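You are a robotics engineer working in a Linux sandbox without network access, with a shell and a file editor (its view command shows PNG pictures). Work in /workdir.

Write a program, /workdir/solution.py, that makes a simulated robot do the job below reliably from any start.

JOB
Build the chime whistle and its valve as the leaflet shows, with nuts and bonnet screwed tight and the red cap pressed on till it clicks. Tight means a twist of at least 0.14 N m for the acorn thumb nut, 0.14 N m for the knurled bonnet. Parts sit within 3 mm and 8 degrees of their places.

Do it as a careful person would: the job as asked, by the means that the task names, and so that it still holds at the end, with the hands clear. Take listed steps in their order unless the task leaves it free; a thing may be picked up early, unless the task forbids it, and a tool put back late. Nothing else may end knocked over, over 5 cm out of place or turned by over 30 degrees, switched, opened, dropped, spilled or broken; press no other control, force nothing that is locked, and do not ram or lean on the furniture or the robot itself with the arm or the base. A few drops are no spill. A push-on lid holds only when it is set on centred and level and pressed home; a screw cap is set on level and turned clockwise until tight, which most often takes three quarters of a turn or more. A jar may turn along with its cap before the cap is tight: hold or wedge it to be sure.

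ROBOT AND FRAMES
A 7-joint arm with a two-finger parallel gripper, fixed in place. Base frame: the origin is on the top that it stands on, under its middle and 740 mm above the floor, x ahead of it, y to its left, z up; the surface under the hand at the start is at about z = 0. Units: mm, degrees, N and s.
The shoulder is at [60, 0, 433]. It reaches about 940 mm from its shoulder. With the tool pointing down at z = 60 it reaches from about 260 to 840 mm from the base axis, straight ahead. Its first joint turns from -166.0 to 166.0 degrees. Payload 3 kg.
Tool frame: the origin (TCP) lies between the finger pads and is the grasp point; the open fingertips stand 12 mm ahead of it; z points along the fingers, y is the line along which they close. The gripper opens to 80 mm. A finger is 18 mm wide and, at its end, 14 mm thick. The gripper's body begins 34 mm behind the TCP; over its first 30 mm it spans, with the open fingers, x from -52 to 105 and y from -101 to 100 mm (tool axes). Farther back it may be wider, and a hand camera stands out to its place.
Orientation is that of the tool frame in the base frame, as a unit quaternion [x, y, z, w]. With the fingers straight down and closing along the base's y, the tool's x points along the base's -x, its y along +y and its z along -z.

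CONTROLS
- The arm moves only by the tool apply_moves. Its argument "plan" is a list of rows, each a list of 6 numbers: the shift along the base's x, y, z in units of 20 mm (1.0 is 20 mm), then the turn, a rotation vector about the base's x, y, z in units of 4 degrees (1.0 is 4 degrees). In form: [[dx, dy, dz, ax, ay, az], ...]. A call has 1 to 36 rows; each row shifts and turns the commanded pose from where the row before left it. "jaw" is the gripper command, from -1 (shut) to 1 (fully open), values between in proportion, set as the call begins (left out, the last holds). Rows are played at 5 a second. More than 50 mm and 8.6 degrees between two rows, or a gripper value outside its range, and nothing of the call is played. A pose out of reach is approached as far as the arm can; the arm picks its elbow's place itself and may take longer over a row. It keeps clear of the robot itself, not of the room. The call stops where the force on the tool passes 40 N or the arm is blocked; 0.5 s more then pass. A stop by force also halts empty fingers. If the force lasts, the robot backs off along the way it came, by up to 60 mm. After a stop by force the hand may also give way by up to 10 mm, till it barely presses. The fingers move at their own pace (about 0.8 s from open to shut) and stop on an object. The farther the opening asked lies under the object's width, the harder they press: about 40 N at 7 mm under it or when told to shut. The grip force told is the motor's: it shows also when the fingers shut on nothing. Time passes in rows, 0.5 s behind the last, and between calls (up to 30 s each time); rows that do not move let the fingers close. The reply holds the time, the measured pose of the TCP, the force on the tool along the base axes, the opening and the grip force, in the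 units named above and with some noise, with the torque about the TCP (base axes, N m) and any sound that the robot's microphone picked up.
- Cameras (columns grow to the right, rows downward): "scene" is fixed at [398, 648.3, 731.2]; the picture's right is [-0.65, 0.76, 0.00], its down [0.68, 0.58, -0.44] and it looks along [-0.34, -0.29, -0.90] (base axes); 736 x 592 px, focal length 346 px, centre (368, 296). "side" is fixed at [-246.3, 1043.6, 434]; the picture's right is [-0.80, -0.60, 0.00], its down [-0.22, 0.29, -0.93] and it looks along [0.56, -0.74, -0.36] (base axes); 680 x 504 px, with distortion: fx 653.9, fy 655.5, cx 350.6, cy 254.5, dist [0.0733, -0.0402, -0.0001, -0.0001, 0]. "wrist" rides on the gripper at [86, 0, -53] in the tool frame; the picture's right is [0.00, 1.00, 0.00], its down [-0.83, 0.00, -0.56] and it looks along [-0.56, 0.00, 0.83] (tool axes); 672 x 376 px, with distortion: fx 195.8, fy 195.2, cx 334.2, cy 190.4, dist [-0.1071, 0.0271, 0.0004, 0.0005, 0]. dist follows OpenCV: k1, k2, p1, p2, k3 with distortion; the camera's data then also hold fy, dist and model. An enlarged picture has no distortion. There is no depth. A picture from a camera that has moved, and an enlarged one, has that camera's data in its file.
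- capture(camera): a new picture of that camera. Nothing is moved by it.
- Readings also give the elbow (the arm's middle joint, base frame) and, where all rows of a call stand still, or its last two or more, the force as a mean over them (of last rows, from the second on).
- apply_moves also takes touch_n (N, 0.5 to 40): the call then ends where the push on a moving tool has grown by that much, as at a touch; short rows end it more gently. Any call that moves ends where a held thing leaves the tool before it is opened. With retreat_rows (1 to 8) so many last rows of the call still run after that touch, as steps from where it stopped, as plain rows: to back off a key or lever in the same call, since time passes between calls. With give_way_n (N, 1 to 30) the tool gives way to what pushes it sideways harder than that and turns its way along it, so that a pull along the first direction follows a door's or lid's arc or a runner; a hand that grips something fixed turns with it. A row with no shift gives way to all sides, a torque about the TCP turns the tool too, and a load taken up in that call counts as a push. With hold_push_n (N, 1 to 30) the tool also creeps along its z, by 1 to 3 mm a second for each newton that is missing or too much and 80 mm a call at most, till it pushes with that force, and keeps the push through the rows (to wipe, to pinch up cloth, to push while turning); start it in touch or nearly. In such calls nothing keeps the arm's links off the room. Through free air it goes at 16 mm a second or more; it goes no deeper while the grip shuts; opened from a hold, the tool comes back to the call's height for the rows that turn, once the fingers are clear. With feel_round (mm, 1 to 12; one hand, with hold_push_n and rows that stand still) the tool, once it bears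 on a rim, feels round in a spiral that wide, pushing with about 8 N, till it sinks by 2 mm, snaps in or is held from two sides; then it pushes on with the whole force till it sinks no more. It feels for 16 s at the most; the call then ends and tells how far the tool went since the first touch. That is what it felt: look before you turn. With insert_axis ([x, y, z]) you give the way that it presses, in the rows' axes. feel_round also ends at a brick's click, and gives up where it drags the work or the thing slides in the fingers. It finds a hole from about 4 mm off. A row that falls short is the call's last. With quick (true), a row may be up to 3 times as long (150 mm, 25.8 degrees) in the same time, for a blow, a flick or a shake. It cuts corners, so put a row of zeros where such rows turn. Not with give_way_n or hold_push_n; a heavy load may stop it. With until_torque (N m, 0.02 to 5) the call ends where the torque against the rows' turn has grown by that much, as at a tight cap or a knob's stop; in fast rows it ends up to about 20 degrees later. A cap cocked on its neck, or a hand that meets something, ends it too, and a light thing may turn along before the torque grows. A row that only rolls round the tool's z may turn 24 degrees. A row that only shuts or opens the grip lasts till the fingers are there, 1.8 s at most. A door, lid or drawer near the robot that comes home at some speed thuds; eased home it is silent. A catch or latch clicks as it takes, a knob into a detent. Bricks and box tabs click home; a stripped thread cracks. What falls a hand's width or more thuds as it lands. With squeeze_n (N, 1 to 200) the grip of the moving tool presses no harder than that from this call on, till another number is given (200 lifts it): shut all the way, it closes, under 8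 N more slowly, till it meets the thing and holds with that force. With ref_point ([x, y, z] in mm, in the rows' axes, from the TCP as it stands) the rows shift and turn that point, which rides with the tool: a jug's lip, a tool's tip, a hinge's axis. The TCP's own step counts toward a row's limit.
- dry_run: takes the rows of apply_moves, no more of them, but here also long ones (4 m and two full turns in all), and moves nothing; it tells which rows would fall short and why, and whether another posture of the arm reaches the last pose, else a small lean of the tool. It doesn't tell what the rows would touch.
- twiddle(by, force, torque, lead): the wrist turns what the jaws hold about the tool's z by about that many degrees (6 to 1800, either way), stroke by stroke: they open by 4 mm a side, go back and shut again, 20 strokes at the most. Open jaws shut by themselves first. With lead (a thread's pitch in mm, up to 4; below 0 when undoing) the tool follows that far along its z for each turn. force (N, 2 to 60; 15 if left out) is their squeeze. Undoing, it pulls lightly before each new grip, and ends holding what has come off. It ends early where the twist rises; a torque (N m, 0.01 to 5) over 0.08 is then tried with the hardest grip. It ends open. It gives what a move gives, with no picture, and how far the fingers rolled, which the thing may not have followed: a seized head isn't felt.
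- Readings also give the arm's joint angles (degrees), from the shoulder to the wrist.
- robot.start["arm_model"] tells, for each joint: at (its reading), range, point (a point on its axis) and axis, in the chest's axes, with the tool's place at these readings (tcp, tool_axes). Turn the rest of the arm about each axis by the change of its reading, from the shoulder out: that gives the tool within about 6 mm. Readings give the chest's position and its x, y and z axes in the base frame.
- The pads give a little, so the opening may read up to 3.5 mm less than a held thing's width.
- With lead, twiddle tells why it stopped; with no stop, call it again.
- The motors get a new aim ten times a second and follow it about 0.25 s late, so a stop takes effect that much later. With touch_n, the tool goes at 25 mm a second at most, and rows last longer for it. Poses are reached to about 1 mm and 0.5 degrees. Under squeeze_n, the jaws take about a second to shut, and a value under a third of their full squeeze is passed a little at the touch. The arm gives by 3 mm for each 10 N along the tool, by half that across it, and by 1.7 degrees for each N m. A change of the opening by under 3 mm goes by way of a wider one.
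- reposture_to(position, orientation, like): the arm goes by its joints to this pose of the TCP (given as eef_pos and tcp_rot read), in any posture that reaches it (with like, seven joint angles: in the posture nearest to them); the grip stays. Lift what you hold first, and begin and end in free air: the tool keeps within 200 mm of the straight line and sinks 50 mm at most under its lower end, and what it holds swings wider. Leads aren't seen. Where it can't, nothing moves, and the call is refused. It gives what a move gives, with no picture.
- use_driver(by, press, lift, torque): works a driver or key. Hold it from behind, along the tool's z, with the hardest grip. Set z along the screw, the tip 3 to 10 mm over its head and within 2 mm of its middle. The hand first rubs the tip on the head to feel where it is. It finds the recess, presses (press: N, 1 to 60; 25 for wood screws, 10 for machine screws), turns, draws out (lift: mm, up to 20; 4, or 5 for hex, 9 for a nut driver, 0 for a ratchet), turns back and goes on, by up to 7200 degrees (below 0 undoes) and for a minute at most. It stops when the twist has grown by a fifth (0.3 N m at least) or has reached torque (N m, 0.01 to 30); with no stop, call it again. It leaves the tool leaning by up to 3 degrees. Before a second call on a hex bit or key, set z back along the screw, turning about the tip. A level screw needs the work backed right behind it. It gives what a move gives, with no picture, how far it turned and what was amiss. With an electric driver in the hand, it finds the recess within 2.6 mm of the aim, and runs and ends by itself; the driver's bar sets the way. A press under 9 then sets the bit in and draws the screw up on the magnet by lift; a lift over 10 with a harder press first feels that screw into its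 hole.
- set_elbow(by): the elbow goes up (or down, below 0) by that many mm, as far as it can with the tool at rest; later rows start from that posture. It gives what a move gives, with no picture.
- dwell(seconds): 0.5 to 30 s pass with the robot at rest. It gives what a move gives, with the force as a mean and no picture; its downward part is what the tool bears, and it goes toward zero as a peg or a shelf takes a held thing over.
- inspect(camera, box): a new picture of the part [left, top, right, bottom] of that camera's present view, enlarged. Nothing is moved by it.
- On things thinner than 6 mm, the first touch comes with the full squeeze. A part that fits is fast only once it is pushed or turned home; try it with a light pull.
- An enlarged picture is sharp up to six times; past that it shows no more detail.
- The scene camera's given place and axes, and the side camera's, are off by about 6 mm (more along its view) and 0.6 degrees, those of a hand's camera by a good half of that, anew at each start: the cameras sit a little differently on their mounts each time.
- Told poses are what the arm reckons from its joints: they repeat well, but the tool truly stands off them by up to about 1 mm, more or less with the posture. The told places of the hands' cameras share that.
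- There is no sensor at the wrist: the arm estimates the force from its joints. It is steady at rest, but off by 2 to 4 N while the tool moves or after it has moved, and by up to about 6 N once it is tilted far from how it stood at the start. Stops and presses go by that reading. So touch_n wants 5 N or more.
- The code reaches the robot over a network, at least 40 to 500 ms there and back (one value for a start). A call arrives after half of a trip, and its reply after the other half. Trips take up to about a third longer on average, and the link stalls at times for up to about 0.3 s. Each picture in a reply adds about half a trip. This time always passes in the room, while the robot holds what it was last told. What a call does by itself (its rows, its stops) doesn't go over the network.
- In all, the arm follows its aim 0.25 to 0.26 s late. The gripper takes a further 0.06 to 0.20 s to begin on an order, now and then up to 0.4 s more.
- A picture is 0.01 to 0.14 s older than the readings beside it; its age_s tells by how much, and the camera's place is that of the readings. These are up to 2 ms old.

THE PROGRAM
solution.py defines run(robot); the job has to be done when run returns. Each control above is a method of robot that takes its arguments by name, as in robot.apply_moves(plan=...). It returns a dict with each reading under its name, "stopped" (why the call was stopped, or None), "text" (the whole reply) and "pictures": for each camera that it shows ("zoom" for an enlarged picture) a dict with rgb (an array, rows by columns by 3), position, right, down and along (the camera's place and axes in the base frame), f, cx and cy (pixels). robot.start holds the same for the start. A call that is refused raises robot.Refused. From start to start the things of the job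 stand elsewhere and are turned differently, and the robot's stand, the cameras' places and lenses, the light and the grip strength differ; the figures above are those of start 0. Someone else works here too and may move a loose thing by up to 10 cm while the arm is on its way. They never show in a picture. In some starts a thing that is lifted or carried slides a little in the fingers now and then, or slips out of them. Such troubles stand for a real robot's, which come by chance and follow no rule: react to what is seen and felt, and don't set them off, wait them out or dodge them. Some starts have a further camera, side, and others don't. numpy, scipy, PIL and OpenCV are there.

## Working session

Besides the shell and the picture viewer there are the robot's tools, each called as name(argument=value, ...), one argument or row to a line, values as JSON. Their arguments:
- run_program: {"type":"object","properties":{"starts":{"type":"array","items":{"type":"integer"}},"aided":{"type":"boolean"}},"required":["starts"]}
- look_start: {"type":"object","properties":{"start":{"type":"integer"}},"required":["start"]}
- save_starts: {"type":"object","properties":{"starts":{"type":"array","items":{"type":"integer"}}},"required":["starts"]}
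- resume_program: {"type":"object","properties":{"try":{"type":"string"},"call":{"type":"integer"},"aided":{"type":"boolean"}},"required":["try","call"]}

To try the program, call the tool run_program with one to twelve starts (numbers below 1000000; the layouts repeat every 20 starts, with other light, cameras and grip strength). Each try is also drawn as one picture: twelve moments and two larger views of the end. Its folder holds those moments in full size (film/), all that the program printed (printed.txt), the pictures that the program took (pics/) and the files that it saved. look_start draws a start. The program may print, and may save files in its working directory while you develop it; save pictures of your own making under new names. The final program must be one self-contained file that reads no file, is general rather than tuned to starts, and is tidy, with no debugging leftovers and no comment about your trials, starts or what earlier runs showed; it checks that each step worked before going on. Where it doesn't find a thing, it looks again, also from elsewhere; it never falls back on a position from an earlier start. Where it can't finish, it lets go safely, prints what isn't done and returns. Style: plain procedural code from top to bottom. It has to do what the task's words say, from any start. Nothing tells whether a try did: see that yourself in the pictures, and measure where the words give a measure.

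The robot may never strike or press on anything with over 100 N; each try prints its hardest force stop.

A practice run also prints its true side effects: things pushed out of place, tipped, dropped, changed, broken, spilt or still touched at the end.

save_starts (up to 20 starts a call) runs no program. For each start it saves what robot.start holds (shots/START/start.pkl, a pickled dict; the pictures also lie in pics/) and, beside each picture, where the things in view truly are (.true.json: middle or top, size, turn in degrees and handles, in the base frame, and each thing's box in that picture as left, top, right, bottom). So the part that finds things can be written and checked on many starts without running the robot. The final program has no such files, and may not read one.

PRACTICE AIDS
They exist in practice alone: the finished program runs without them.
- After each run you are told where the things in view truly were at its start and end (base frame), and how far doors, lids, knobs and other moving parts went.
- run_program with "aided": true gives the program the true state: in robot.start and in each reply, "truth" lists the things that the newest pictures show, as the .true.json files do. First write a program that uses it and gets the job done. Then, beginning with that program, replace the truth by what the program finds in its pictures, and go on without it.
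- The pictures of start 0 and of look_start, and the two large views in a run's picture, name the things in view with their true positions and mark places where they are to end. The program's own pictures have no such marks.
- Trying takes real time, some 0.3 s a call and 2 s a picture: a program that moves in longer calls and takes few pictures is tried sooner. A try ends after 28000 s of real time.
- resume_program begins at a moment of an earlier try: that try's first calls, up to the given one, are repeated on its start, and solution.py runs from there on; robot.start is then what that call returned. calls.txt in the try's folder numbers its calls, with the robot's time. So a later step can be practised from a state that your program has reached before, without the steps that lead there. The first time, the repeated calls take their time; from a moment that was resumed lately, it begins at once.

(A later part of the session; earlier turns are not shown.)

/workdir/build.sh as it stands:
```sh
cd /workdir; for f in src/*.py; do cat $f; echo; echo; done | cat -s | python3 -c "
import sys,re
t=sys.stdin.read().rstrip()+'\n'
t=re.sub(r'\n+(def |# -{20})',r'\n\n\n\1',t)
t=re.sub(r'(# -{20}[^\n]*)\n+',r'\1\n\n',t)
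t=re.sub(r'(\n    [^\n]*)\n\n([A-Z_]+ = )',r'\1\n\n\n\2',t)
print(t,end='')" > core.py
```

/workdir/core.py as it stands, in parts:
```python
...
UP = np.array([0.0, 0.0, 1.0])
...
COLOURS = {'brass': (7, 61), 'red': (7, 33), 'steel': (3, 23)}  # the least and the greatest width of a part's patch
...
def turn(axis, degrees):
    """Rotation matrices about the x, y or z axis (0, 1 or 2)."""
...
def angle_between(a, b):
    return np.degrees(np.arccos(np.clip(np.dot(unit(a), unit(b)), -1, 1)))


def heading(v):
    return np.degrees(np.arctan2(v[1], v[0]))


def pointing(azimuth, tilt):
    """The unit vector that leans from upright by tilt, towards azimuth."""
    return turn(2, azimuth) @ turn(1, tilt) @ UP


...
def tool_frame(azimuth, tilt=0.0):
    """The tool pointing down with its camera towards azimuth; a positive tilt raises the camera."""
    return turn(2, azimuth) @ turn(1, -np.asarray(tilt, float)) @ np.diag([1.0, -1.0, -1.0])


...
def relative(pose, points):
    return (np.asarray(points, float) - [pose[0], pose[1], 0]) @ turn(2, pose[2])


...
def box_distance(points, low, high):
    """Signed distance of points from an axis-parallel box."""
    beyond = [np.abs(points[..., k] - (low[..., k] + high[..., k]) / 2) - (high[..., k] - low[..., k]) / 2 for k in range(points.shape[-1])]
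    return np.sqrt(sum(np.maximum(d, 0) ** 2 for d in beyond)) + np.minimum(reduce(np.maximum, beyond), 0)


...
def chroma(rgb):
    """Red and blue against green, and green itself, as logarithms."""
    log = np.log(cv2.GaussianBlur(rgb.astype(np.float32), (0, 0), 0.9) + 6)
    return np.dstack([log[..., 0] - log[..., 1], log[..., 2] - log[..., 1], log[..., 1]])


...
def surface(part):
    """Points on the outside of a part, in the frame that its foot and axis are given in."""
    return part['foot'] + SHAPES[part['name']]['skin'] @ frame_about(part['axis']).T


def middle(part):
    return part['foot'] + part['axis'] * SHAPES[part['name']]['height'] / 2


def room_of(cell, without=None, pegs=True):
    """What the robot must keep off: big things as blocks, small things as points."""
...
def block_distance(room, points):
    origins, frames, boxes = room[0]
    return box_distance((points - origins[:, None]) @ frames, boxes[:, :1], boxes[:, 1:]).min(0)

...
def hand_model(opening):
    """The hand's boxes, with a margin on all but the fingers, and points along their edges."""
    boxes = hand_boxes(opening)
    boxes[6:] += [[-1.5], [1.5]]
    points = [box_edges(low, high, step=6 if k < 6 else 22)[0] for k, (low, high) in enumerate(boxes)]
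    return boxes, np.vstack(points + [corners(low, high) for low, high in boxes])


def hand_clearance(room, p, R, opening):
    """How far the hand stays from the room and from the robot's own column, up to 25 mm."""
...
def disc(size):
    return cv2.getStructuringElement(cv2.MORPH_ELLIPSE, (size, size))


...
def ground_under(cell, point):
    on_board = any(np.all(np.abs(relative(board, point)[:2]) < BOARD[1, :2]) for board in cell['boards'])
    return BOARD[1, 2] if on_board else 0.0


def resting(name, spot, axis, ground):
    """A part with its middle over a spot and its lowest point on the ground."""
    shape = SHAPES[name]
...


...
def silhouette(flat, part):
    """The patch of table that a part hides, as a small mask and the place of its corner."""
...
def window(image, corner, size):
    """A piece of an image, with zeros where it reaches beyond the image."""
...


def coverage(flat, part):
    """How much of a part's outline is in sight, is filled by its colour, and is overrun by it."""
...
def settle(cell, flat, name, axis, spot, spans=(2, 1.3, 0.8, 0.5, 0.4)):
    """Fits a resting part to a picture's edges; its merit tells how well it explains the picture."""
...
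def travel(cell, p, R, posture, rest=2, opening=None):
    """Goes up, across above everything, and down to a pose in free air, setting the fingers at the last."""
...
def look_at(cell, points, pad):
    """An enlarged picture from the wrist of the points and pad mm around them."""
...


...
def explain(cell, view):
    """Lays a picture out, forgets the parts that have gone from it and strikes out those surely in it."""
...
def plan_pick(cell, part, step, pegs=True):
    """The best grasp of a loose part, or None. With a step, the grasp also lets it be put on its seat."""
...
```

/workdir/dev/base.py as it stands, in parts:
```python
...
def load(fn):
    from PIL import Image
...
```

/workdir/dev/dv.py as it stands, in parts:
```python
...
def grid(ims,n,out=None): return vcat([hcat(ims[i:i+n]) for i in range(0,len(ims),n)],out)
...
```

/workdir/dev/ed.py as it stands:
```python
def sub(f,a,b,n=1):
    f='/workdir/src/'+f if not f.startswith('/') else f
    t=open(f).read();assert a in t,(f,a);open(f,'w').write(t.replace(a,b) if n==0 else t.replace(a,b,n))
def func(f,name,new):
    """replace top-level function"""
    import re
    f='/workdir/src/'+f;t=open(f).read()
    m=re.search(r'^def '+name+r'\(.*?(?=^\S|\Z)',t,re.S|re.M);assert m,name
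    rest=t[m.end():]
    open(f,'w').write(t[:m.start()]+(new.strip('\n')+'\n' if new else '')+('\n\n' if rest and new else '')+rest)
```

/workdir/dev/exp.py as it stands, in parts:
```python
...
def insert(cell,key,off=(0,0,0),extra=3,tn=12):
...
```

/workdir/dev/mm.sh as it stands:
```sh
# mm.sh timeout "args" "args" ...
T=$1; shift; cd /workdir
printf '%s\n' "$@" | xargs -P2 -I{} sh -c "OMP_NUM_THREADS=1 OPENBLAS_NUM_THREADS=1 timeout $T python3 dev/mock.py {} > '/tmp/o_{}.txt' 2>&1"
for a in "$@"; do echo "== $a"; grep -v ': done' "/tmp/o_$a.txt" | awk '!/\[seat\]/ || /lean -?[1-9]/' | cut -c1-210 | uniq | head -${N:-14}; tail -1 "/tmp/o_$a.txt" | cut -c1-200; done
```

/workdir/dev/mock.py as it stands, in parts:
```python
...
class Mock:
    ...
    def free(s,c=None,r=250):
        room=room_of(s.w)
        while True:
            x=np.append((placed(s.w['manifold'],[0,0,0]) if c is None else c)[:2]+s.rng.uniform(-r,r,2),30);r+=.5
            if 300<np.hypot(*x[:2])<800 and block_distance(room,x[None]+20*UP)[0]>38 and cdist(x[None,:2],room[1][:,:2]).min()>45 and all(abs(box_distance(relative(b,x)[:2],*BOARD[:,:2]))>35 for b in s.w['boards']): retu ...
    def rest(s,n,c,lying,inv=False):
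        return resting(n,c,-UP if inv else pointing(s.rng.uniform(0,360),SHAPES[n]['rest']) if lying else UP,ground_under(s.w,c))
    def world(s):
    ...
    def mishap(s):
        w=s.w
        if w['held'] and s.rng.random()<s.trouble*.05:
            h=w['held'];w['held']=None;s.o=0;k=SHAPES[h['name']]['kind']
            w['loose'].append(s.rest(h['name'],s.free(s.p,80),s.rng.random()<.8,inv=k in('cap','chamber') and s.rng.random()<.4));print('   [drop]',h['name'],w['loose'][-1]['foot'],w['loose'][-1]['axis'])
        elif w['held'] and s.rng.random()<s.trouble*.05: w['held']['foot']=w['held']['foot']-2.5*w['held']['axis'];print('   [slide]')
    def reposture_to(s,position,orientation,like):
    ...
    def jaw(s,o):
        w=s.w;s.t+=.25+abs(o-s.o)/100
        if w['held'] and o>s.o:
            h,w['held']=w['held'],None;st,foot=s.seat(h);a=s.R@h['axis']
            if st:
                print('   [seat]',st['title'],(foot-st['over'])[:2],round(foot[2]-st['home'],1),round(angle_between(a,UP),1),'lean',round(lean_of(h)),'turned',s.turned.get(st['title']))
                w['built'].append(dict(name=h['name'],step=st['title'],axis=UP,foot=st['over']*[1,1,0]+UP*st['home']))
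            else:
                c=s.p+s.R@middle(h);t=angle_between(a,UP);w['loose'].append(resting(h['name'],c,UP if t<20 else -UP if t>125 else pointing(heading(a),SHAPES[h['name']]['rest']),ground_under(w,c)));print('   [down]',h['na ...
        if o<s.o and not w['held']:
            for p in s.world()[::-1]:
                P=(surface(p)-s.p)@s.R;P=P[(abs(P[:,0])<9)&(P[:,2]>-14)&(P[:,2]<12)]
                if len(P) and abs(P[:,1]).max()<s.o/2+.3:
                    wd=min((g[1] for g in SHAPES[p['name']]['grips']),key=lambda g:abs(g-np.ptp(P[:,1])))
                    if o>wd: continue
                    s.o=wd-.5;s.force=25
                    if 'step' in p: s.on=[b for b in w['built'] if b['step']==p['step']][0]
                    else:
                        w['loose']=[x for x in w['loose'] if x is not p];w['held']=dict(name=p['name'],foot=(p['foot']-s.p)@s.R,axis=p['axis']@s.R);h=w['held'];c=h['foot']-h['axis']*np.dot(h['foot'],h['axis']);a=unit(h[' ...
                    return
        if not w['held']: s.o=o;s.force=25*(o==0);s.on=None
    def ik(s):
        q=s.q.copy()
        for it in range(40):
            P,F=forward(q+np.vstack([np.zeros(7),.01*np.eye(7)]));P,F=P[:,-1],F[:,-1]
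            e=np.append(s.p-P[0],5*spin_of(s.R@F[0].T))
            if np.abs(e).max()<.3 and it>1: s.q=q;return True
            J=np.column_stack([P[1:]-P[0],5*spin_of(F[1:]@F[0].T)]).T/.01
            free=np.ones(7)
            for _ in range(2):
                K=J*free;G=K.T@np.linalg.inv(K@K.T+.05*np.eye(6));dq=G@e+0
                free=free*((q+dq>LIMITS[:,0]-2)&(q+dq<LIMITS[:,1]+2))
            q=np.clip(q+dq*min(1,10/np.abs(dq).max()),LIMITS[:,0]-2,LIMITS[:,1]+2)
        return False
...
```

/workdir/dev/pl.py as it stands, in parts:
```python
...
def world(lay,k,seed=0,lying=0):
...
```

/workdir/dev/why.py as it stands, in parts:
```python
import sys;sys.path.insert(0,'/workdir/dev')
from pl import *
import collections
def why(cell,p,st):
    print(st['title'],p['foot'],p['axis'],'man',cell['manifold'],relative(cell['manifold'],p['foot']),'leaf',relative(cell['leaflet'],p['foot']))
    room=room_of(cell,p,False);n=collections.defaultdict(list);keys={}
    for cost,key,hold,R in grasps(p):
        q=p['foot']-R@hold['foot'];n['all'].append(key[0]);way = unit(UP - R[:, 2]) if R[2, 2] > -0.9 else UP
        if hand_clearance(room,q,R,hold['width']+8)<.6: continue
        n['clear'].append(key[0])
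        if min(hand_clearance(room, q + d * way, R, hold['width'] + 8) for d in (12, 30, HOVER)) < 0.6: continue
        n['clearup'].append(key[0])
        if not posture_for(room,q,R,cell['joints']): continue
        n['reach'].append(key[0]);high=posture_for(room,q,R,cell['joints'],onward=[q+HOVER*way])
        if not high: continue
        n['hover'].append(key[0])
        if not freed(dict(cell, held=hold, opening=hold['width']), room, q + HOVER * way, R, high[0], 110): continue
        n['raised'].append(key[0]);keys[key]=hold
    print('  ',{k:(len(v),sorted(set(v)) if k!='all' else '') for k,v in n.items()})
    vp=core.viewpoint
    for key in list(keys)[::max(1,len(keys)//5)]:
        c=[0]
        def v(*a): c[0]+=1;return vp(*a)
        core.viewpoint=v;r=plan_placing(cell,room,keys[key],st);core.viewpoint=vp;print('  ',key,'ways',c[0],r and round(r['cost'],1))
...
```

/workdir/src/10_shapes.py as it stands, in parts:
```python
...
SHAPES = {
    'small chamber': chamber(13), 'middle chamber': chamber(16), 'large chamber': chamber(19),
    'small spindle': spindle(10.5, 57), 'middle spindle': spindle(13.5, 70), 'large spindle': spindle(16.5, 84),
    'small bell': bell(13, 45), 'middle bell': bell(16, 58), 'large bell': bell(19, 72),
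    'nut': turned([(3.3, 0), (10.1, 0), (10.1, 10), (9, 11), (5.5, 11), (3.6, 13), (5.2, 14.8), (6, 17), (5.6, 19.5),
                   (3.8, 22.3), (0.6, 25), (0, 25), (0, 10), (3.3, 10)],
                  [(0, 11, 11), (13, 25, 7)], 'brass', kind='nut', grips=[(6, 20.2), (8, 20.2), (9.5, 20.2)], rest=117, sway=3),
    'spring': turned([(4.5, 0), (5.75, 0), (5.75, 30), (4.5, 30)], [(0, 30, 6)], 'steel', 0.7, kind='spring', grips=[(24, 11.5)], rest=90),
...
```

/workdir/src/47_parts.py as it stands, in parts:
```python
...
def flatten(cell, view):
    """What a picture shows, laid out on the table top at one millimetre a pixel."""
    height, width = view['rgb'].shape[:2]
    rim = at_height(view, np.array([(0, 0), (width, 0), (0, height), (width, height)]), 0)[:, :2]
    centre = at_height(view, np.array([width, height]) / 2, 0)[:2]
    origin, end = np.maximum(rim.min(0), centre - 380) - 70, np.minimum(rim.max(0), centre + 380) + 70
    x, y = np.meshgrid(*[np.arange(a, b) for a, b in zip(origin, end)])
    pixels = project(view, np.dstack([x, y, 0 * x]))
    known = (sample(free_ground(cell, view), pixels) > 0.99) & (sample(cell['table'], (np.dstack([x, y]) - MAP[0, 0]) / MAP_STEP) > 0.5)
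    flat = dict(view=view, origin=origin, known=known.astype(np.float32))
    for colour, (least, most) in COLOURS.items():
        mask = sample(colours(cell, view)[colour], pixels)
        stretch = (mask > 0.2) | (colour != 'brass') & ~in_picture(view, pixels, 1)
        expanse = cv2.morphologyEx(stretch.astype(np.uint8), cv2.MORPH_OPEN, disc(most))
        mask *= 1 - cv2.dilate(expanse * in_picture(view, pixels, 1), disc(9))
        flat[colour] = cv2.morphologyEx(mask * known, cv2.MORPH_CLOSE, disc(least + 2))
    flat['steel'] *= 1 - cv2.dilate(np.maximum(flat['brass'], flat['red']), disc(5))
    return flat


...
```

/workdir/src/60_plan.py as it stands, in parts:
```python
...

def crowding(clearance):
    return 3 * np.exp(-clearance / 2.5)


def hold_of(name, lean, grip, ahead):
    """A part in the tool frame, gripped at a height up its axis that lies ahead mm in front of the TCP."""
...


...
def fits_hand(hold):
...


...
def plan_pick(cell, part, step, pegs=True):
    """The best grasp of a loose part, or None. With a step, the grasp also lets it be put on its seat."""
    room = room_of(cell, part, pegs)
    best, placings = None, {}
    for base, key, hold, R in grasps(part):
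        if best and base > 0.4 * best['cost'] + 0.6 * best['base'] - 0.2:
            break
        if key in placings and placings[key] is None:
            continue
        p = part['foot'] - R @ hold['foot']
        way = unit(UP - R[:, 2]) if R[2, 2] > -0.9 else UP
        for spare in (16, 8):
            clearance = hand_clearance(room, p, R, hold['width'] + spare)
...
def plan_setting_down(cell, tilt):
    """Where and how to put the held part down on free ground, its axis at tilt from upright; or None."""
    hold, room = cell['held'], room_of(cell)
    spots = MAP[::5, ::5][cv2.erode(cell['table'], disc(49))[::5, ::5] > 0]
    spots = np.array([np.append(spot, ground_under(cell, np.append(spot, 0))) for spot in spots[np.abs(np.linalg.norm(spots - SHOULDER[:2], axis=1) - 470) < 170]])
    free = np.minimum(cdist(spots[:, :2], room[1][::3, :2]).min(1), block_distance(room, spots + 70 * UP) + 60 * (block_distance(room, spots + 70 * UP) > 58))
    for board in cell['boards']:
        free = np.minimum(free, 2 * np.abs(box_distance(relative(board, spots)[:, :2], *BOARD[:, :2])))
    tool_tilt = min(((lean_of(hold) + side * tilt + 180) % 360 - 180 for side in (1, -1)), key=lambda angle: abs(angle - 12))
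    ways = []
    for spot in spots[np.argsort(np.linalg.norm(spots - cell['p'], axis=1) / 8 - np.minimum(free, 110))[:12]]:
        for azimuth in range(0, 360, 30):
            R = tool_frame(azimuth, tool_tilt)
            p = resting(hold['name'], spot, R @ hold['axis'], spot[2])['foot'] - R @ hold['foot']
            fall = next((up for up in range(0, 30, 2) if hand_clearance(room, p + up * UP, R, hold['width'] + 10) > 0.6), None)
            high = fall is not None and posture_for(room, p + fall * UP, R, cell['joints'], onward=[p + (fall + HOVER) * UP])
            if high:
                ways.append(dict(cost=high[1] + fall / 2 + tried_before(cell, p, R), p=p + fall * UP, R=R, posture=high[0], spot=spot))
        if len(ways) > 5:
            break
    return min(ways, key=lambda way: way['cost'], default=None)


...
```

View /workdir/shots/13/pics/000_scene.png

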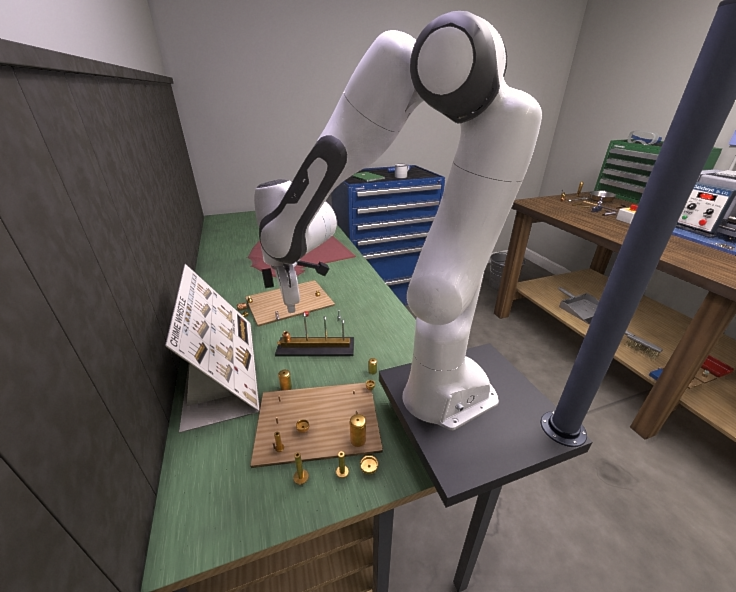

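```bash
cd /workdir; cat > /tmp/e5.py <<'E'
import sys;sys.path.insert(0,'/workdir/dev')
from ed import *
sub('10_shapes.py',"(9.5, 20.2)], rest=117","(9.5, 20.2)], knob=[(17, 12)], rest=117")
func('60_plan.py','grasps','''
def grasps(part, makeshift):
    """The ways to take hold of a part, the handiest first: cost, key, hold and the tool's orientation.
    Makeshift ones, by a knob or from end to end, will do for moving it only."""
    name, shape, tilt = part['name'], SHAPES[part['name']], angle_between(part['axis'], UP)
    lying = turn(2, heading(part['axis'])) @ turn(1, tilt)
    leans = STANDING_LEANS if tilt < 8 else UPTURNED_LEANS if tilt > 160 else range(-72, 130, 8)
    found = []
    for lean in leans:
        frames = lying @ tool_frame(np.arange(0, 360, 15), lean)
        slant, roll = np.degrees(np.arccos(-frames[:, 2, 2].clip(-1, 1))), np.degrees(np.arcsin(np.abs(frames[:, 2, 1]).clip(0, 1)))
        usable = (slant < 66) & (roll < 35)
        for rank, grip in enumerate(shape['grips'] + shape.get('knob', []) * makeshift):
            for ahead in (0, 3, 6, 8):
                hold = hold_of(name, lean, grip, ahead)
                if usable.any() and fits_hand(hold):
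                    cost = abs(lean) / (25 if lean > 0 else 15) + (slant / 35) ** 2 + (roll / 18) ** 2 + 0.4 * rank + (ahead / 7) ** 2
                    cost += 0.15 * abs(lean - 154) * (tilt > 160 and lean > 0)
                    found += [(c, (lean, grip, ahead), hold, R) for c, R in zip(cost[usable], frames[usable])]
    if makeshift and abs(tilt - 90) < 12 and shape['height'] < 62:
        for side in (90, -90):
            for R in lying @ turn(1, -90) @ tool_frame(side, np.array([0, 12, -12, 24, -24, 33, 42, 50])):
                for ahead in (0, 4, 8):
                    axis = part['axis'] @ R
                    hold = dict(name=name, axis=axis, foot=ahead * UP - axis * shape['height'] / 2, width=shape['height'], pivot=ahead * UP)
                    found += [(7 + 3 * R[2, 2] + (ahead / 7) ** 2 + 3 * (shape['kind'] == 'bell'), 'ends', hold, R)] * int(fits_hand(hold))
    return sorted(found, key=lambda grasp: grasp[0])
''')
sub('60_plan.py',"def crowding(","STANDING_LEANS = (0, 10, -12, 20, -20, 27, -27, 34, -33, 41, 48, 60)\nUPTURNED_LEANS = (154, 157, 161, 168, 180, -136, -145)\n\n\ndef crowding(")
sub('60_plan.py',"in grasps(part):","in grasps(part, step is None):")
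sub('60_plan.py',"key=lambda angle: abs(angle - 12))\n","key=lambda angle: abs(angle - 12))\n    tool_tilt *= abs(hold['axis'][1]) < 0.7\n")
sub('/workdir/dev/why.py',"grasps(p):","grasps(p,st is None):")
sub('/workdir/dev/why.py',"print(st['title'],","print(p['name'],")
sub('/workdir/dev/why.py',"    vp=core.viewpoint\n","    vp=core.viewpoint\n    if st is None: return\n")
sub('/workdir/dev/why.py',"why(cell,p,st)\n","why(cell,p,st);why(cell,p,None)\n")
sub('/workdir/dev/why.py',"sorted(set(v))","sorted(set(v),key=str)")
M='/workdir/dev/mock.py'
sub(M,"wd=min((g[1] for g in SHAPES[p['name']]['grips']),key=lambda g:abs(g-np.ptp(P[:,1])))","ends=abs(p['axis']@s.R[:,1])>.9;sh=SHAPES[p['name']];wd=sh['height'] if ends else min((g[1] for g in sh['grips']+sh.get('knob',[])),key=lambda g:abs(g-np.ptp(P[:,1])))")
sub(M,"h=w['held'];c=h['foot']","h=w['held']\n                        if ends: return\n                        c=h['foot']")
E
python3 /tmp/e5.py; sh build.sh; export OMP_NUM_THREADS=1; python3 dev/why.py "[(13,9),(13,14),(0,13)]" | cut -c1-330;  N=12 sh dev/mm.sh 480 "2" "0"
```

```text
13 nut [ 450. -755.   10.] [0. 0. 1.] man [ 263. -400.  -19.] [ 292.39 -274.78   10.  ] leaf [  -2.4  -361.91   10.  ]
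   {'all': (3456, ''), 'clear': (335, [-12, -20, -27, -33, 0, 10, 20, 27, 34]), 'clearup': (328, [-12, -20, -27, -33, 0, 10, 20, 27, 34])}
nut [ 450. -755.   10.] [0. 0. 1.] man [ 263. -400.  -19.] [ 292.39 -274.78   10.  ] leaf [  -2.4  -361.91   10.  ]
   {'all': (3600, ''), 'clear': (479, [-12, -20, -27, -33, 0, 10, 20, 27, 34]), 'clearup': (472, [-12, -20, -27, -33, 0, 10, 20, 27, 34])}
13 bonnet [ 485.1  -707.63   13.  ] [-0.13 -0.99  0.  ] man [ 263. -400.  -19.] [ 310.16 -218.56   13.  ] leaf [  32.55 -314.44   13.  ]
   {'all': (1164, ''), 'clear': (32, [-40, -48, -56, -64, -72, 104, 112, 64, 72, 80, 88, 96]), 'clearup': (32, [-40, -48, -56, -64, -72, 104, 112, 64, 72, 80, 88, 96])}
bonnet [ 485.1  -707.63   13.  ] [-0.13 -0.99  0.  ] man [ 263. -400.  -19.] [ 310.16 -218.56   13.  ] leaf [  32.55 -314.44   13.  ]
   {'all': (1212, ''), 'clear': (57, [-40, -48, -56, -64, -72, 104, 112, 64, 72, 80, 88, 96, 'e']), 'clearup': (57, [-40, -48, -56, -64, -72, 104, 112, 64, 72, 80, 88, 96, 'e'])}
0 plunger [295.22 171.99   8.45] [ 0.4  -0.91 -0.12] man [354. 301. -83.] [120.88 -74.06   8.45] leaf [-156.88 -135.24    8.45]
   {'all': (696, '')}
plunger [295.22 171.99   8.45] [ 0.4  -0.91 -0.12] man [354. 301. -83.] [120.88 -74.06   8.45] leaf [-156.88 -135.24    8.45]
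   {'all': (744, '')}
== 2
Traceback (most recent call last):
  File "/workdir/dev/mock.py", line 156, in <module>
    core.print=pr;core.run(m)
                  ~~~~~~~~^^^
  File "/workdir/core.py", line 2048, in run
    views = survey_furniture(cell)
  File "/workdir/core.py", line 1238, in survey_furniture
    calibrate(cell)
    ~~~~~~~~~^^^^^^
  File "/workdir/core.py", line 1215, in calibrate
    travel(cell, p, R, found[0])
    ~~~~~~^^^^^^^^^^^^^^^^^^^^^^

== 0
Traceback (most recent call last):
  File "/workdir/dev/mock.py", line 156, in <module>
    core.print=pr;core.run(m)
                  ~~~~~~~~^^^
  File "/workdir/core.py", line 2048, in run
    views = survey_furniture(cell)
  File "/workdir/core.py", line 1238, in survey_furniture
    calibrate(cell)
    ~~~~~~~~~^^^^^^
  File "/workdir/core.py", line 1215, in calibrate
    travel(cell, p, R, found[0])
    ~~~~~~^^^^^^^^^^^^^^^^^^^^^^
```

```bash
cd /workdir; tail -8 /tmp/o_2.txt | cut -c1-200; cat > /tmp/e6.py <<'E'
import sys;sys.path.insert(0,'/workdir/dev')
from ed import *
sub('10_shapes.py',"(9.5, 20.2)], knob=[(17, 12)], rest=117","(10.3, 20.2)], rest=117")
sub('60_plan.py',"shape['grips'] + shape.get('knob', []) * makeshift","shape['grips']")
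sub('60_plan.py',"Makeshift ones, by a knob or from end to end, will do for moving it only.","Makeshift ones, from end to end, will do for moving it only.")
M='/workdir/dev/mock.py'
sub(M,"        return resting(n,c,-UP if inv else pointing(s.rng.uniform(0,360),SHAPES[n]['rest']) if lying else UP,ground_under(s.w,c))",
"""        room=room_of(s.w)
        for _ in range(40):
            p=resting(n,c,-UP if inv else pointing(s.rng.uniform(0,360),SHAPES[n]['rest']) if lying else UP,ground_under(s.w,c));P=surface(p)
            if not lying or block_distance(room,P+.5*UP).min()>0 and cdist(P,room[1]).min()>4 and block_distance(room,P*[1,1,0]+UP*(3+ground_under(s.w,c))).min()>2.5: break
        return p""")
E
python3 /tmp/e6.py; sh build.sh
```

```text
    return np.degrees(cv2.Rodrigues(matrix)[0].ravel())
                      ~~~~~~~~~~~~~^^^^^^^^
cv2.error: OpenCV(4.12.0) /io/opencv/modules/calib3d/src/calibration_base.cpp:131: error: (-2:Unspecified error) in function 'void cv::Rodrigues(cv::InputArray, cv::OutputArray, cv::OutputArray)'
> Input matrix must be 1x3 or 3x1 for a rotation vector, or 3x3 for a rotation matrix:
>     '((srcSz == Size(3, 1) || srcSz == Size(1, 3)) && srccn == 1) || (srcSz == Size(1, 1) && srccn == 3) || (srcSz == Size(3, 3) && srccn == 1)'
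> where
>     'srcSz' is [3 x 7]
```

```bash
cd /workdir; sed -n 10,26p /tmp/o_2.txt | cut -c1-200
```

```text
  File "/workdir/core.py", line 1215, in calibrate
    travel(cell, p, R, found[0])
    ~~~~~~^^^^^^^^^^^^^^^^^^^^^^
  File "/workdir/dev/mock.py", line 152, in travel_
    try: return tr(cell,p,R,posture,**k)
                ~~^^^^^^^^^^^^^^^^^^^^^^
  File "/workdir/core.py", line 1161, in travel
    go(cell, p, R, speed=160, rest=rest, **jaws)
    ~~^^^^^^^^^^^^^^^^^^^^^^^^^^^^^^^^^^^^^^^^^^
  File "/workdir/core.py", line 1049, in go
    reply = slide(cell, p, R, speed, **options)
  File "/workdir/core.py", line 1039, in slide
    reply = send(cell, 'apply_moves', plan=[row.tolist()] * count + [[0.0] * 6] * rest, **options)
  File "/workdir/core.py", line 1018, in send
    reply = getattr(cell['robot'], control)(**arguments)
  File "/workdir/dev/mock.py", line 139, in apply_moves
    if not s.ik(): print('   [REACH]',s.p,s.q);s.p=s.p-d;s.R=spin(-a)@s.R;return s.reply('out of reach')
```

```bash
cd /workdir; sed -i 's/5\*spin_of(F\[1:\]@F\[0\].T)/5*Rotation.from_matrix(F[1:]@F[0].T).as_rotvec(degrees=True)/' dev/mock.py; sed -i "s/+sh.get('knob',\[\])//" dev/mock.py; N=12 sh dev/mm.sh 560 "2" "0"
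```

```text
== 2
/workdir/dev/mock.py:123: RuntimeWarning: divide by zero encountered in scalar divide
  q=np.clip(q+dq*min(1,10/np.abs(dq).max()),LIMITS[:,0]-2,LIMITS[:,1]+2)
   [seat] small spindle [0.16 0.15] -0.0 0.0 lean 10 turned None
   [down] small bell [499.65 349.91  13.66] 90
   [seat] small bell [ 0.07 -0.09] -0.3 0.0 lean 72 turned None
   [down] middle bell [549.79 399.94  16.39] 90
   [seat] middle bell [ 0.01 -0.06] -0.3 0.0 lean 64 turned None
  381s cpu  89 p89 large bell: the large bell is not where it was
  394s cpu  93 p93 large bell: the large bell is not where it was
  404s cpu  96 p96 large bell: the large bell is not where it was
  418s cpu  99 p99 large bell: the large bell is not where it was
  428s cpu 103 p103 large bell: the large bell is not where it was
END [2.0, 0, 0, 0] 8 sim 618 cpu 160 pics 151 calls 341 {}
== 0
/workdir/dev/mock.py:123: RuntimeWarning: divide by zero encountered in scalar divide
  q=np.clip(q+dq*min(1,10/np.abs(dq).max()),LIMITS[:,0]-2,LIMITS[:,1]+2)
   [seat] small spindle [ 0.53 -0.09] 5.6 0.2 lean 88 turned None
   [seat] small bell [-0.38  0.2 ] 0.1 0.0 lean 41 turned None
  272s cpu 121 p74 large bell: the large bell is not where it was
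  284s cpu 131 p77 large bell: the large bell is not where it was
  294s cpu 142 p81 large bell: the large bell is not where it was
  304s cpu 163 p85 large bell: the large bell is not where it was
  315s cpu 173 p88 large bell: the large bell is not where it was
  331s cpu 183 p91 large bell: the large bell is not where it was
  341s cpu 194 p94 large bell: the large bell is not where it was
   [seat] large bell [-0.25 -0.25] -0.0 0.0 lean 10 turned None
END [0.0, 0, 0, 0] 13 sim 753 cpu 270 pics 132 calls 390 {'mall bell': 2016, 'ddle bell': 2153, 'arge bell': 1997}
```

```bash
cd /workdir; tail -4 /tmp/o_0.txt | cut -c1-200; cat > /tmp/c.py <<'E'
import sys;sys.path.insert(0,'/workdir/dev')
from pl import *
ims=[]
for lay in (2,0):
    m,cell=world(lay,8);cell['green']=chroma(np.full((5,5,3),(110,140,110),'u1'))[2,2];cell['table']=np.ones(MAP.shape[:2],'f4');cell['joints']=m.q
    st=STEPS[8];p=[q for q in cell['loose'] if q['name']==st['name']][0]
    pl=plan_pick(cell,p,st);travel(cell,pl['p']+HOVER*pl['way'],pl['R'],pl['posture'],opening=pl['opening'])
    cell['loose'] = [o for o in cell['loose'] if o is not p]
    v=look_at(cell, surface(p), 20);flat=explain(cell,v)
    e=settle(cell, flat, p['name'], p['axis'], middle(p) * [1, 1, 0], (3, 2, 1.3, 0.8, 0.5, 0.4));print(pl['key'],e,coverage(flat,p))
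    ims+=[v['rgb'],cv2.resize((np.dstack([flat['brass'],flat['known'],window(silhouette(flat,p)[0],-silhouette(flat,p)[1],flat['known'].shape)])*255).astype('u1'),(400,378))]
grid(ims,2,'/tmp/a.png')
E
OMP_NUM_THREADS=1 python3 /tmp/c.py
```

```text
   [LIMIT] [364.54 208.97 193.61] [  4.   7.  24. 167. -18.  -4.  -2.]
   [LIMIT] [364.54 208.97 203.61] [-15.   5.  43. 167. -18.  -2.  -1.]
   [LIMIT] [364.54 208.97 208.61] [-49.   4.  77. 168. -18.   0.  -1.]
END [0.0, 0, 0, 0] 13 sim 753 cpu 270 pics 132 calls 390 {'mall bell': 2016, 'ddle bell': 2153, 'arge bell': 1997}
(0, (57, 38), 0) {'name': 'large bell', 'foot': array([440.05, 195.78,   0.  ]), 'axis': array([0., 0., 1.]), 'merit': np.float64(0.26633634159901876), 'likeness': np.float64(0.26633634159901876), 'seen': np.float32(1.0)} (np.float32(1.0), np.float32(0.27810118), np.float32(0.0))
(0, (57, 38), 0) {'name': 'large bell', 'foot': array([214.79, 277.97,   0.  ]), 'axis': array([ 0., -0.,  1.]), 'merit': np.float64(0.2155832283331702), 'likeness': np.float64(0.2155832283331702), 'seen': np.float32(1.0)} (np.float32(1.0), np.float32(0.2318236), np.float32(0.0))/workdir/dev/mock.py:123: RuntimeWarning: divide by zero encountered in scalar divide
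  q=np.clip(q+dq*min(1,10/np.abs(dq).max()),LIMITS[:,0]-2,LIMITS[:,1]+2)
```

View /tmp/a.png

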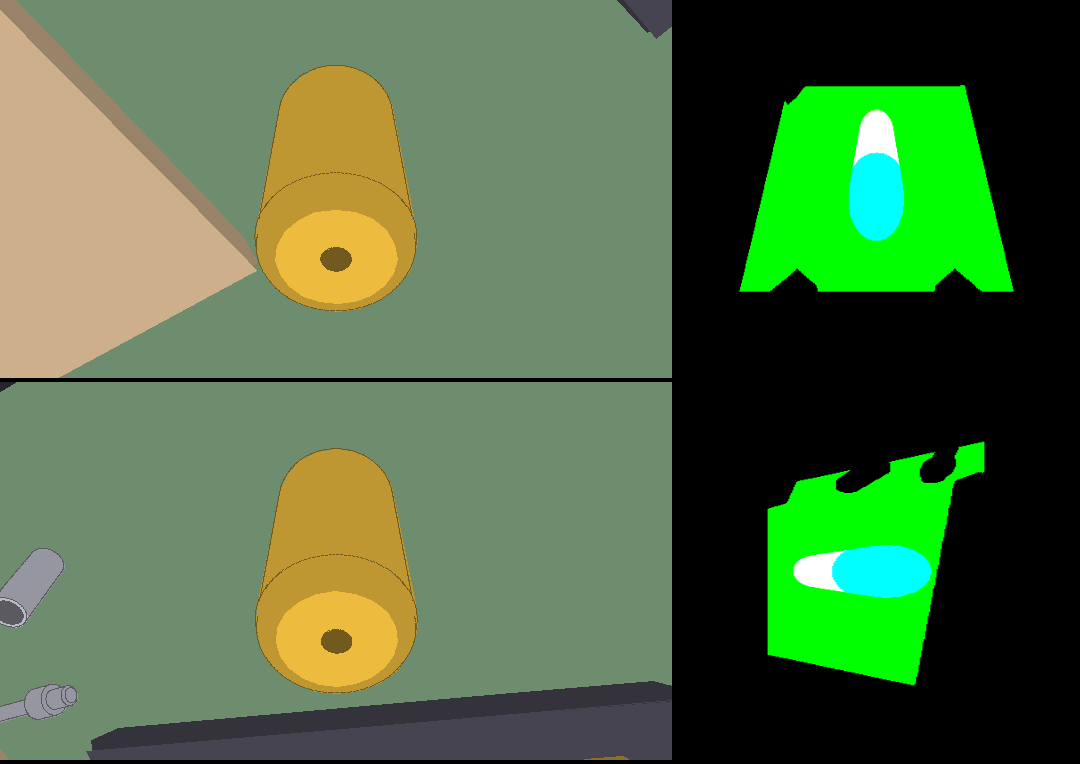

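```bash
cd /workdir; cat > /tmp/e7.py <<'E'
import sys;sys.path.insert(0,'/workdir/dev')
from ed import *
sub('47_parts.py',"    for colour, (least, most) in COLOURS.items():\n","    nearness = max(1, 0.77 * view['p'][2] / max(view['p'][2] - 82, 0.3 * view['p'][2]))\n    for colour, (least, most) in COLOURS.items():\n")
sub('47_parts.py',"cv2.MORPH_OPEN, disc(most))","cv2.MORPH_OPEN, disc(int(most * nearness) | 1))")
sub('/workdir/dev/mock.py',"10/np.abs(dq).max()","10/(1e-9+np.abs(dq).max())")
E
python3 /tmp/e7.py; sh build.sh; grep -v seat /tmp/o_0.txt | sed -n '/large bell: done/,$p' | cut -c1-200 | head -40
```

```text
  386s cpu 207 p102 large bell: done
  499s cpu 215 p110 nut on the small bell: done
  611s cpu 223 p118 nut on the middle bell: done
  719s cpu 231 p126 nut on the large bell: done
  746s cpu 237 p132 spring: done
  746s cpu 239 p132 plunger: the plunger cannot be taken
  748s cpu 241 p132 plunger: the plunger cannot be taken
  748s cpu 242 p132 plunger: the plunger cannot be taken
  748s cpu 244 p132 plunger: the plunger cannot be taken
  748s cpu 246 p132 plunger: the plunger cannot be taken
  748s cpu 247 p132 plunger: the plunger cannot be taken
  748s cpu 249 p132 plunger: the plunger cannot be taken
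  748s cpu 250 p132 plunger: the plunger cannot be taken
  748s cpu 252 p132 plunger: the plunger cannot be taken
  748s cpu 254 p132 plunger: the plunger cannot be taken
  748s cpu 255 p132 plunger: the plunger cannot be taken
  748s cpu 257 p132 plunger: the plunger cannot be taken
  748s cpu 259 p132 plunger: the plunger cannot be taken
  748s cpu 260 p132 plunger: the plunger cannot be taken
  748s cpu 262 p132 plunger: the plunger cannot be taken
  748s cpu 263 p132 plunger: the plunger cannot be taken
  748s cpu 265 p132 plunger: the plunger cannot be taken
  748s cpu 267 p132 plunger: the plunger cannot be taken
  748s cpu 268 p132 plunger: the plunger cannot be taken
  748s cpu 270 p132 plunger: the plunger cannot be taken
  748s cpu 270 p132 Stopping: the plunger could not be fitted. Not done: plunger, bonnet, red cap.
   [LIMIT] [364.54 208.97 193.61] [  4.   7.  24. 167. -18.  -4.  -2.]
   [LIMIT] [364.54 208.97 203.61] [-15.   5.  43. 167. -18.  -2.  -1.]
   [LIMIT] [364.54 208.97 208.61] [-49.   4.  77. 168. -18.   0.  -1.]
END [0.0, 0, 0, 0] 13 sim 753 cpu 270 pics 132 calls 390 {'mall bell': 2016, 'ddle bell': 2153, 'arge bell': 1997}
```

```bash
cd /workdir; cat > /tmp/c.py <<'E'
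import sys;sys.path.insert(0,'/workdir/dev')
from pl import *
m,cell=world(0,0);p=[q for q in cell['loose'] if q['name']=='plunger'][0]
print(p,[relative(b,middle(p)) for b in cell['boards']],[relative(b,p['foot']) for b in cell['boards']])
room=room_of(cell,p,False);out=[]
for cost,key,hold,R in grasps(p,True):
    q=p['foot']-R@hold['foot'];skin=q+hand_model(int(np.ceil(hold['width']+8)))[1]@R.T
    o,f,b=room[0];d=box_distance((skin-o[:,None])@f,b[:,:1],b[:,1:]).min(1)
    out.append((round(hand_clearance(room,q,R,hold['width']+8),1),key,d.round(1)[[0,5,6,7,8]]))
for o in sorted(out,key=lambda o:-o[0])[:6]: print(o)
c=pickle.load(open(glob.glob('/workdir/runs/020_start20/state_0_*')[0],'rb'));print([q for q in c['loose'] if q['name']=='plunger'],c['boards'])
E
OMP_NUM_THREADS=1 python3 /tmp/c.py
```

```text
{'name': 'plunger', 'axis': array([ 0.4 , -0.91, -0.12]), 'foot': array([295.22, 171.99,   8.45]), 'merit': 0.8} [array([-75.41, 431.76,   5.77]), array([  8.98, 143.26,   5.77])] [array([-62.67, 414.02,   8.45]), array([  4.55, 164.64,   8.45])]
(np.float64(-0.0), (80, (14, 12.4), 8), array([ -0. , 250.6,  13.5,   2.8,  20.1]))
(np.float64(-0.0), (96, (33, 6), 8), array([ -0. , 243.5,   9.5,  13.3,  13.5]))
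(np.float64(-1.0), (-72, (14, 12.4), 8), array([ -1. , 255.9,  16.8,   2.7,  20.2]))
(np.float64(-1.2), (88, (33, 6), 8), array([ -1.2, 259.2,   8.5,  12.9,  16.1]))
(np.float64(-1.8), (-64, (14, 12.4), 8), array([ -1.8, 261.1,   6.9,   2.7,  20.2]))
(np.float64(-1.9), (80, (14, 12.4), 6), array([ -1.9, 249.8,  11.6,   2.7,  18.3]))
[{'name': 'plunger', 'foot': array([309.91, 130.46,   8.43]), 'axis': array([-0.19,  0.97, -0.12]), 'merit': np.float32(0.644), 'likeness': np.float32(0.644), 'seen': np.float32(1.0)}] [array([319.48,   9.5 ,  11.98]), array([320.51, 589.73, 167.98])]
```

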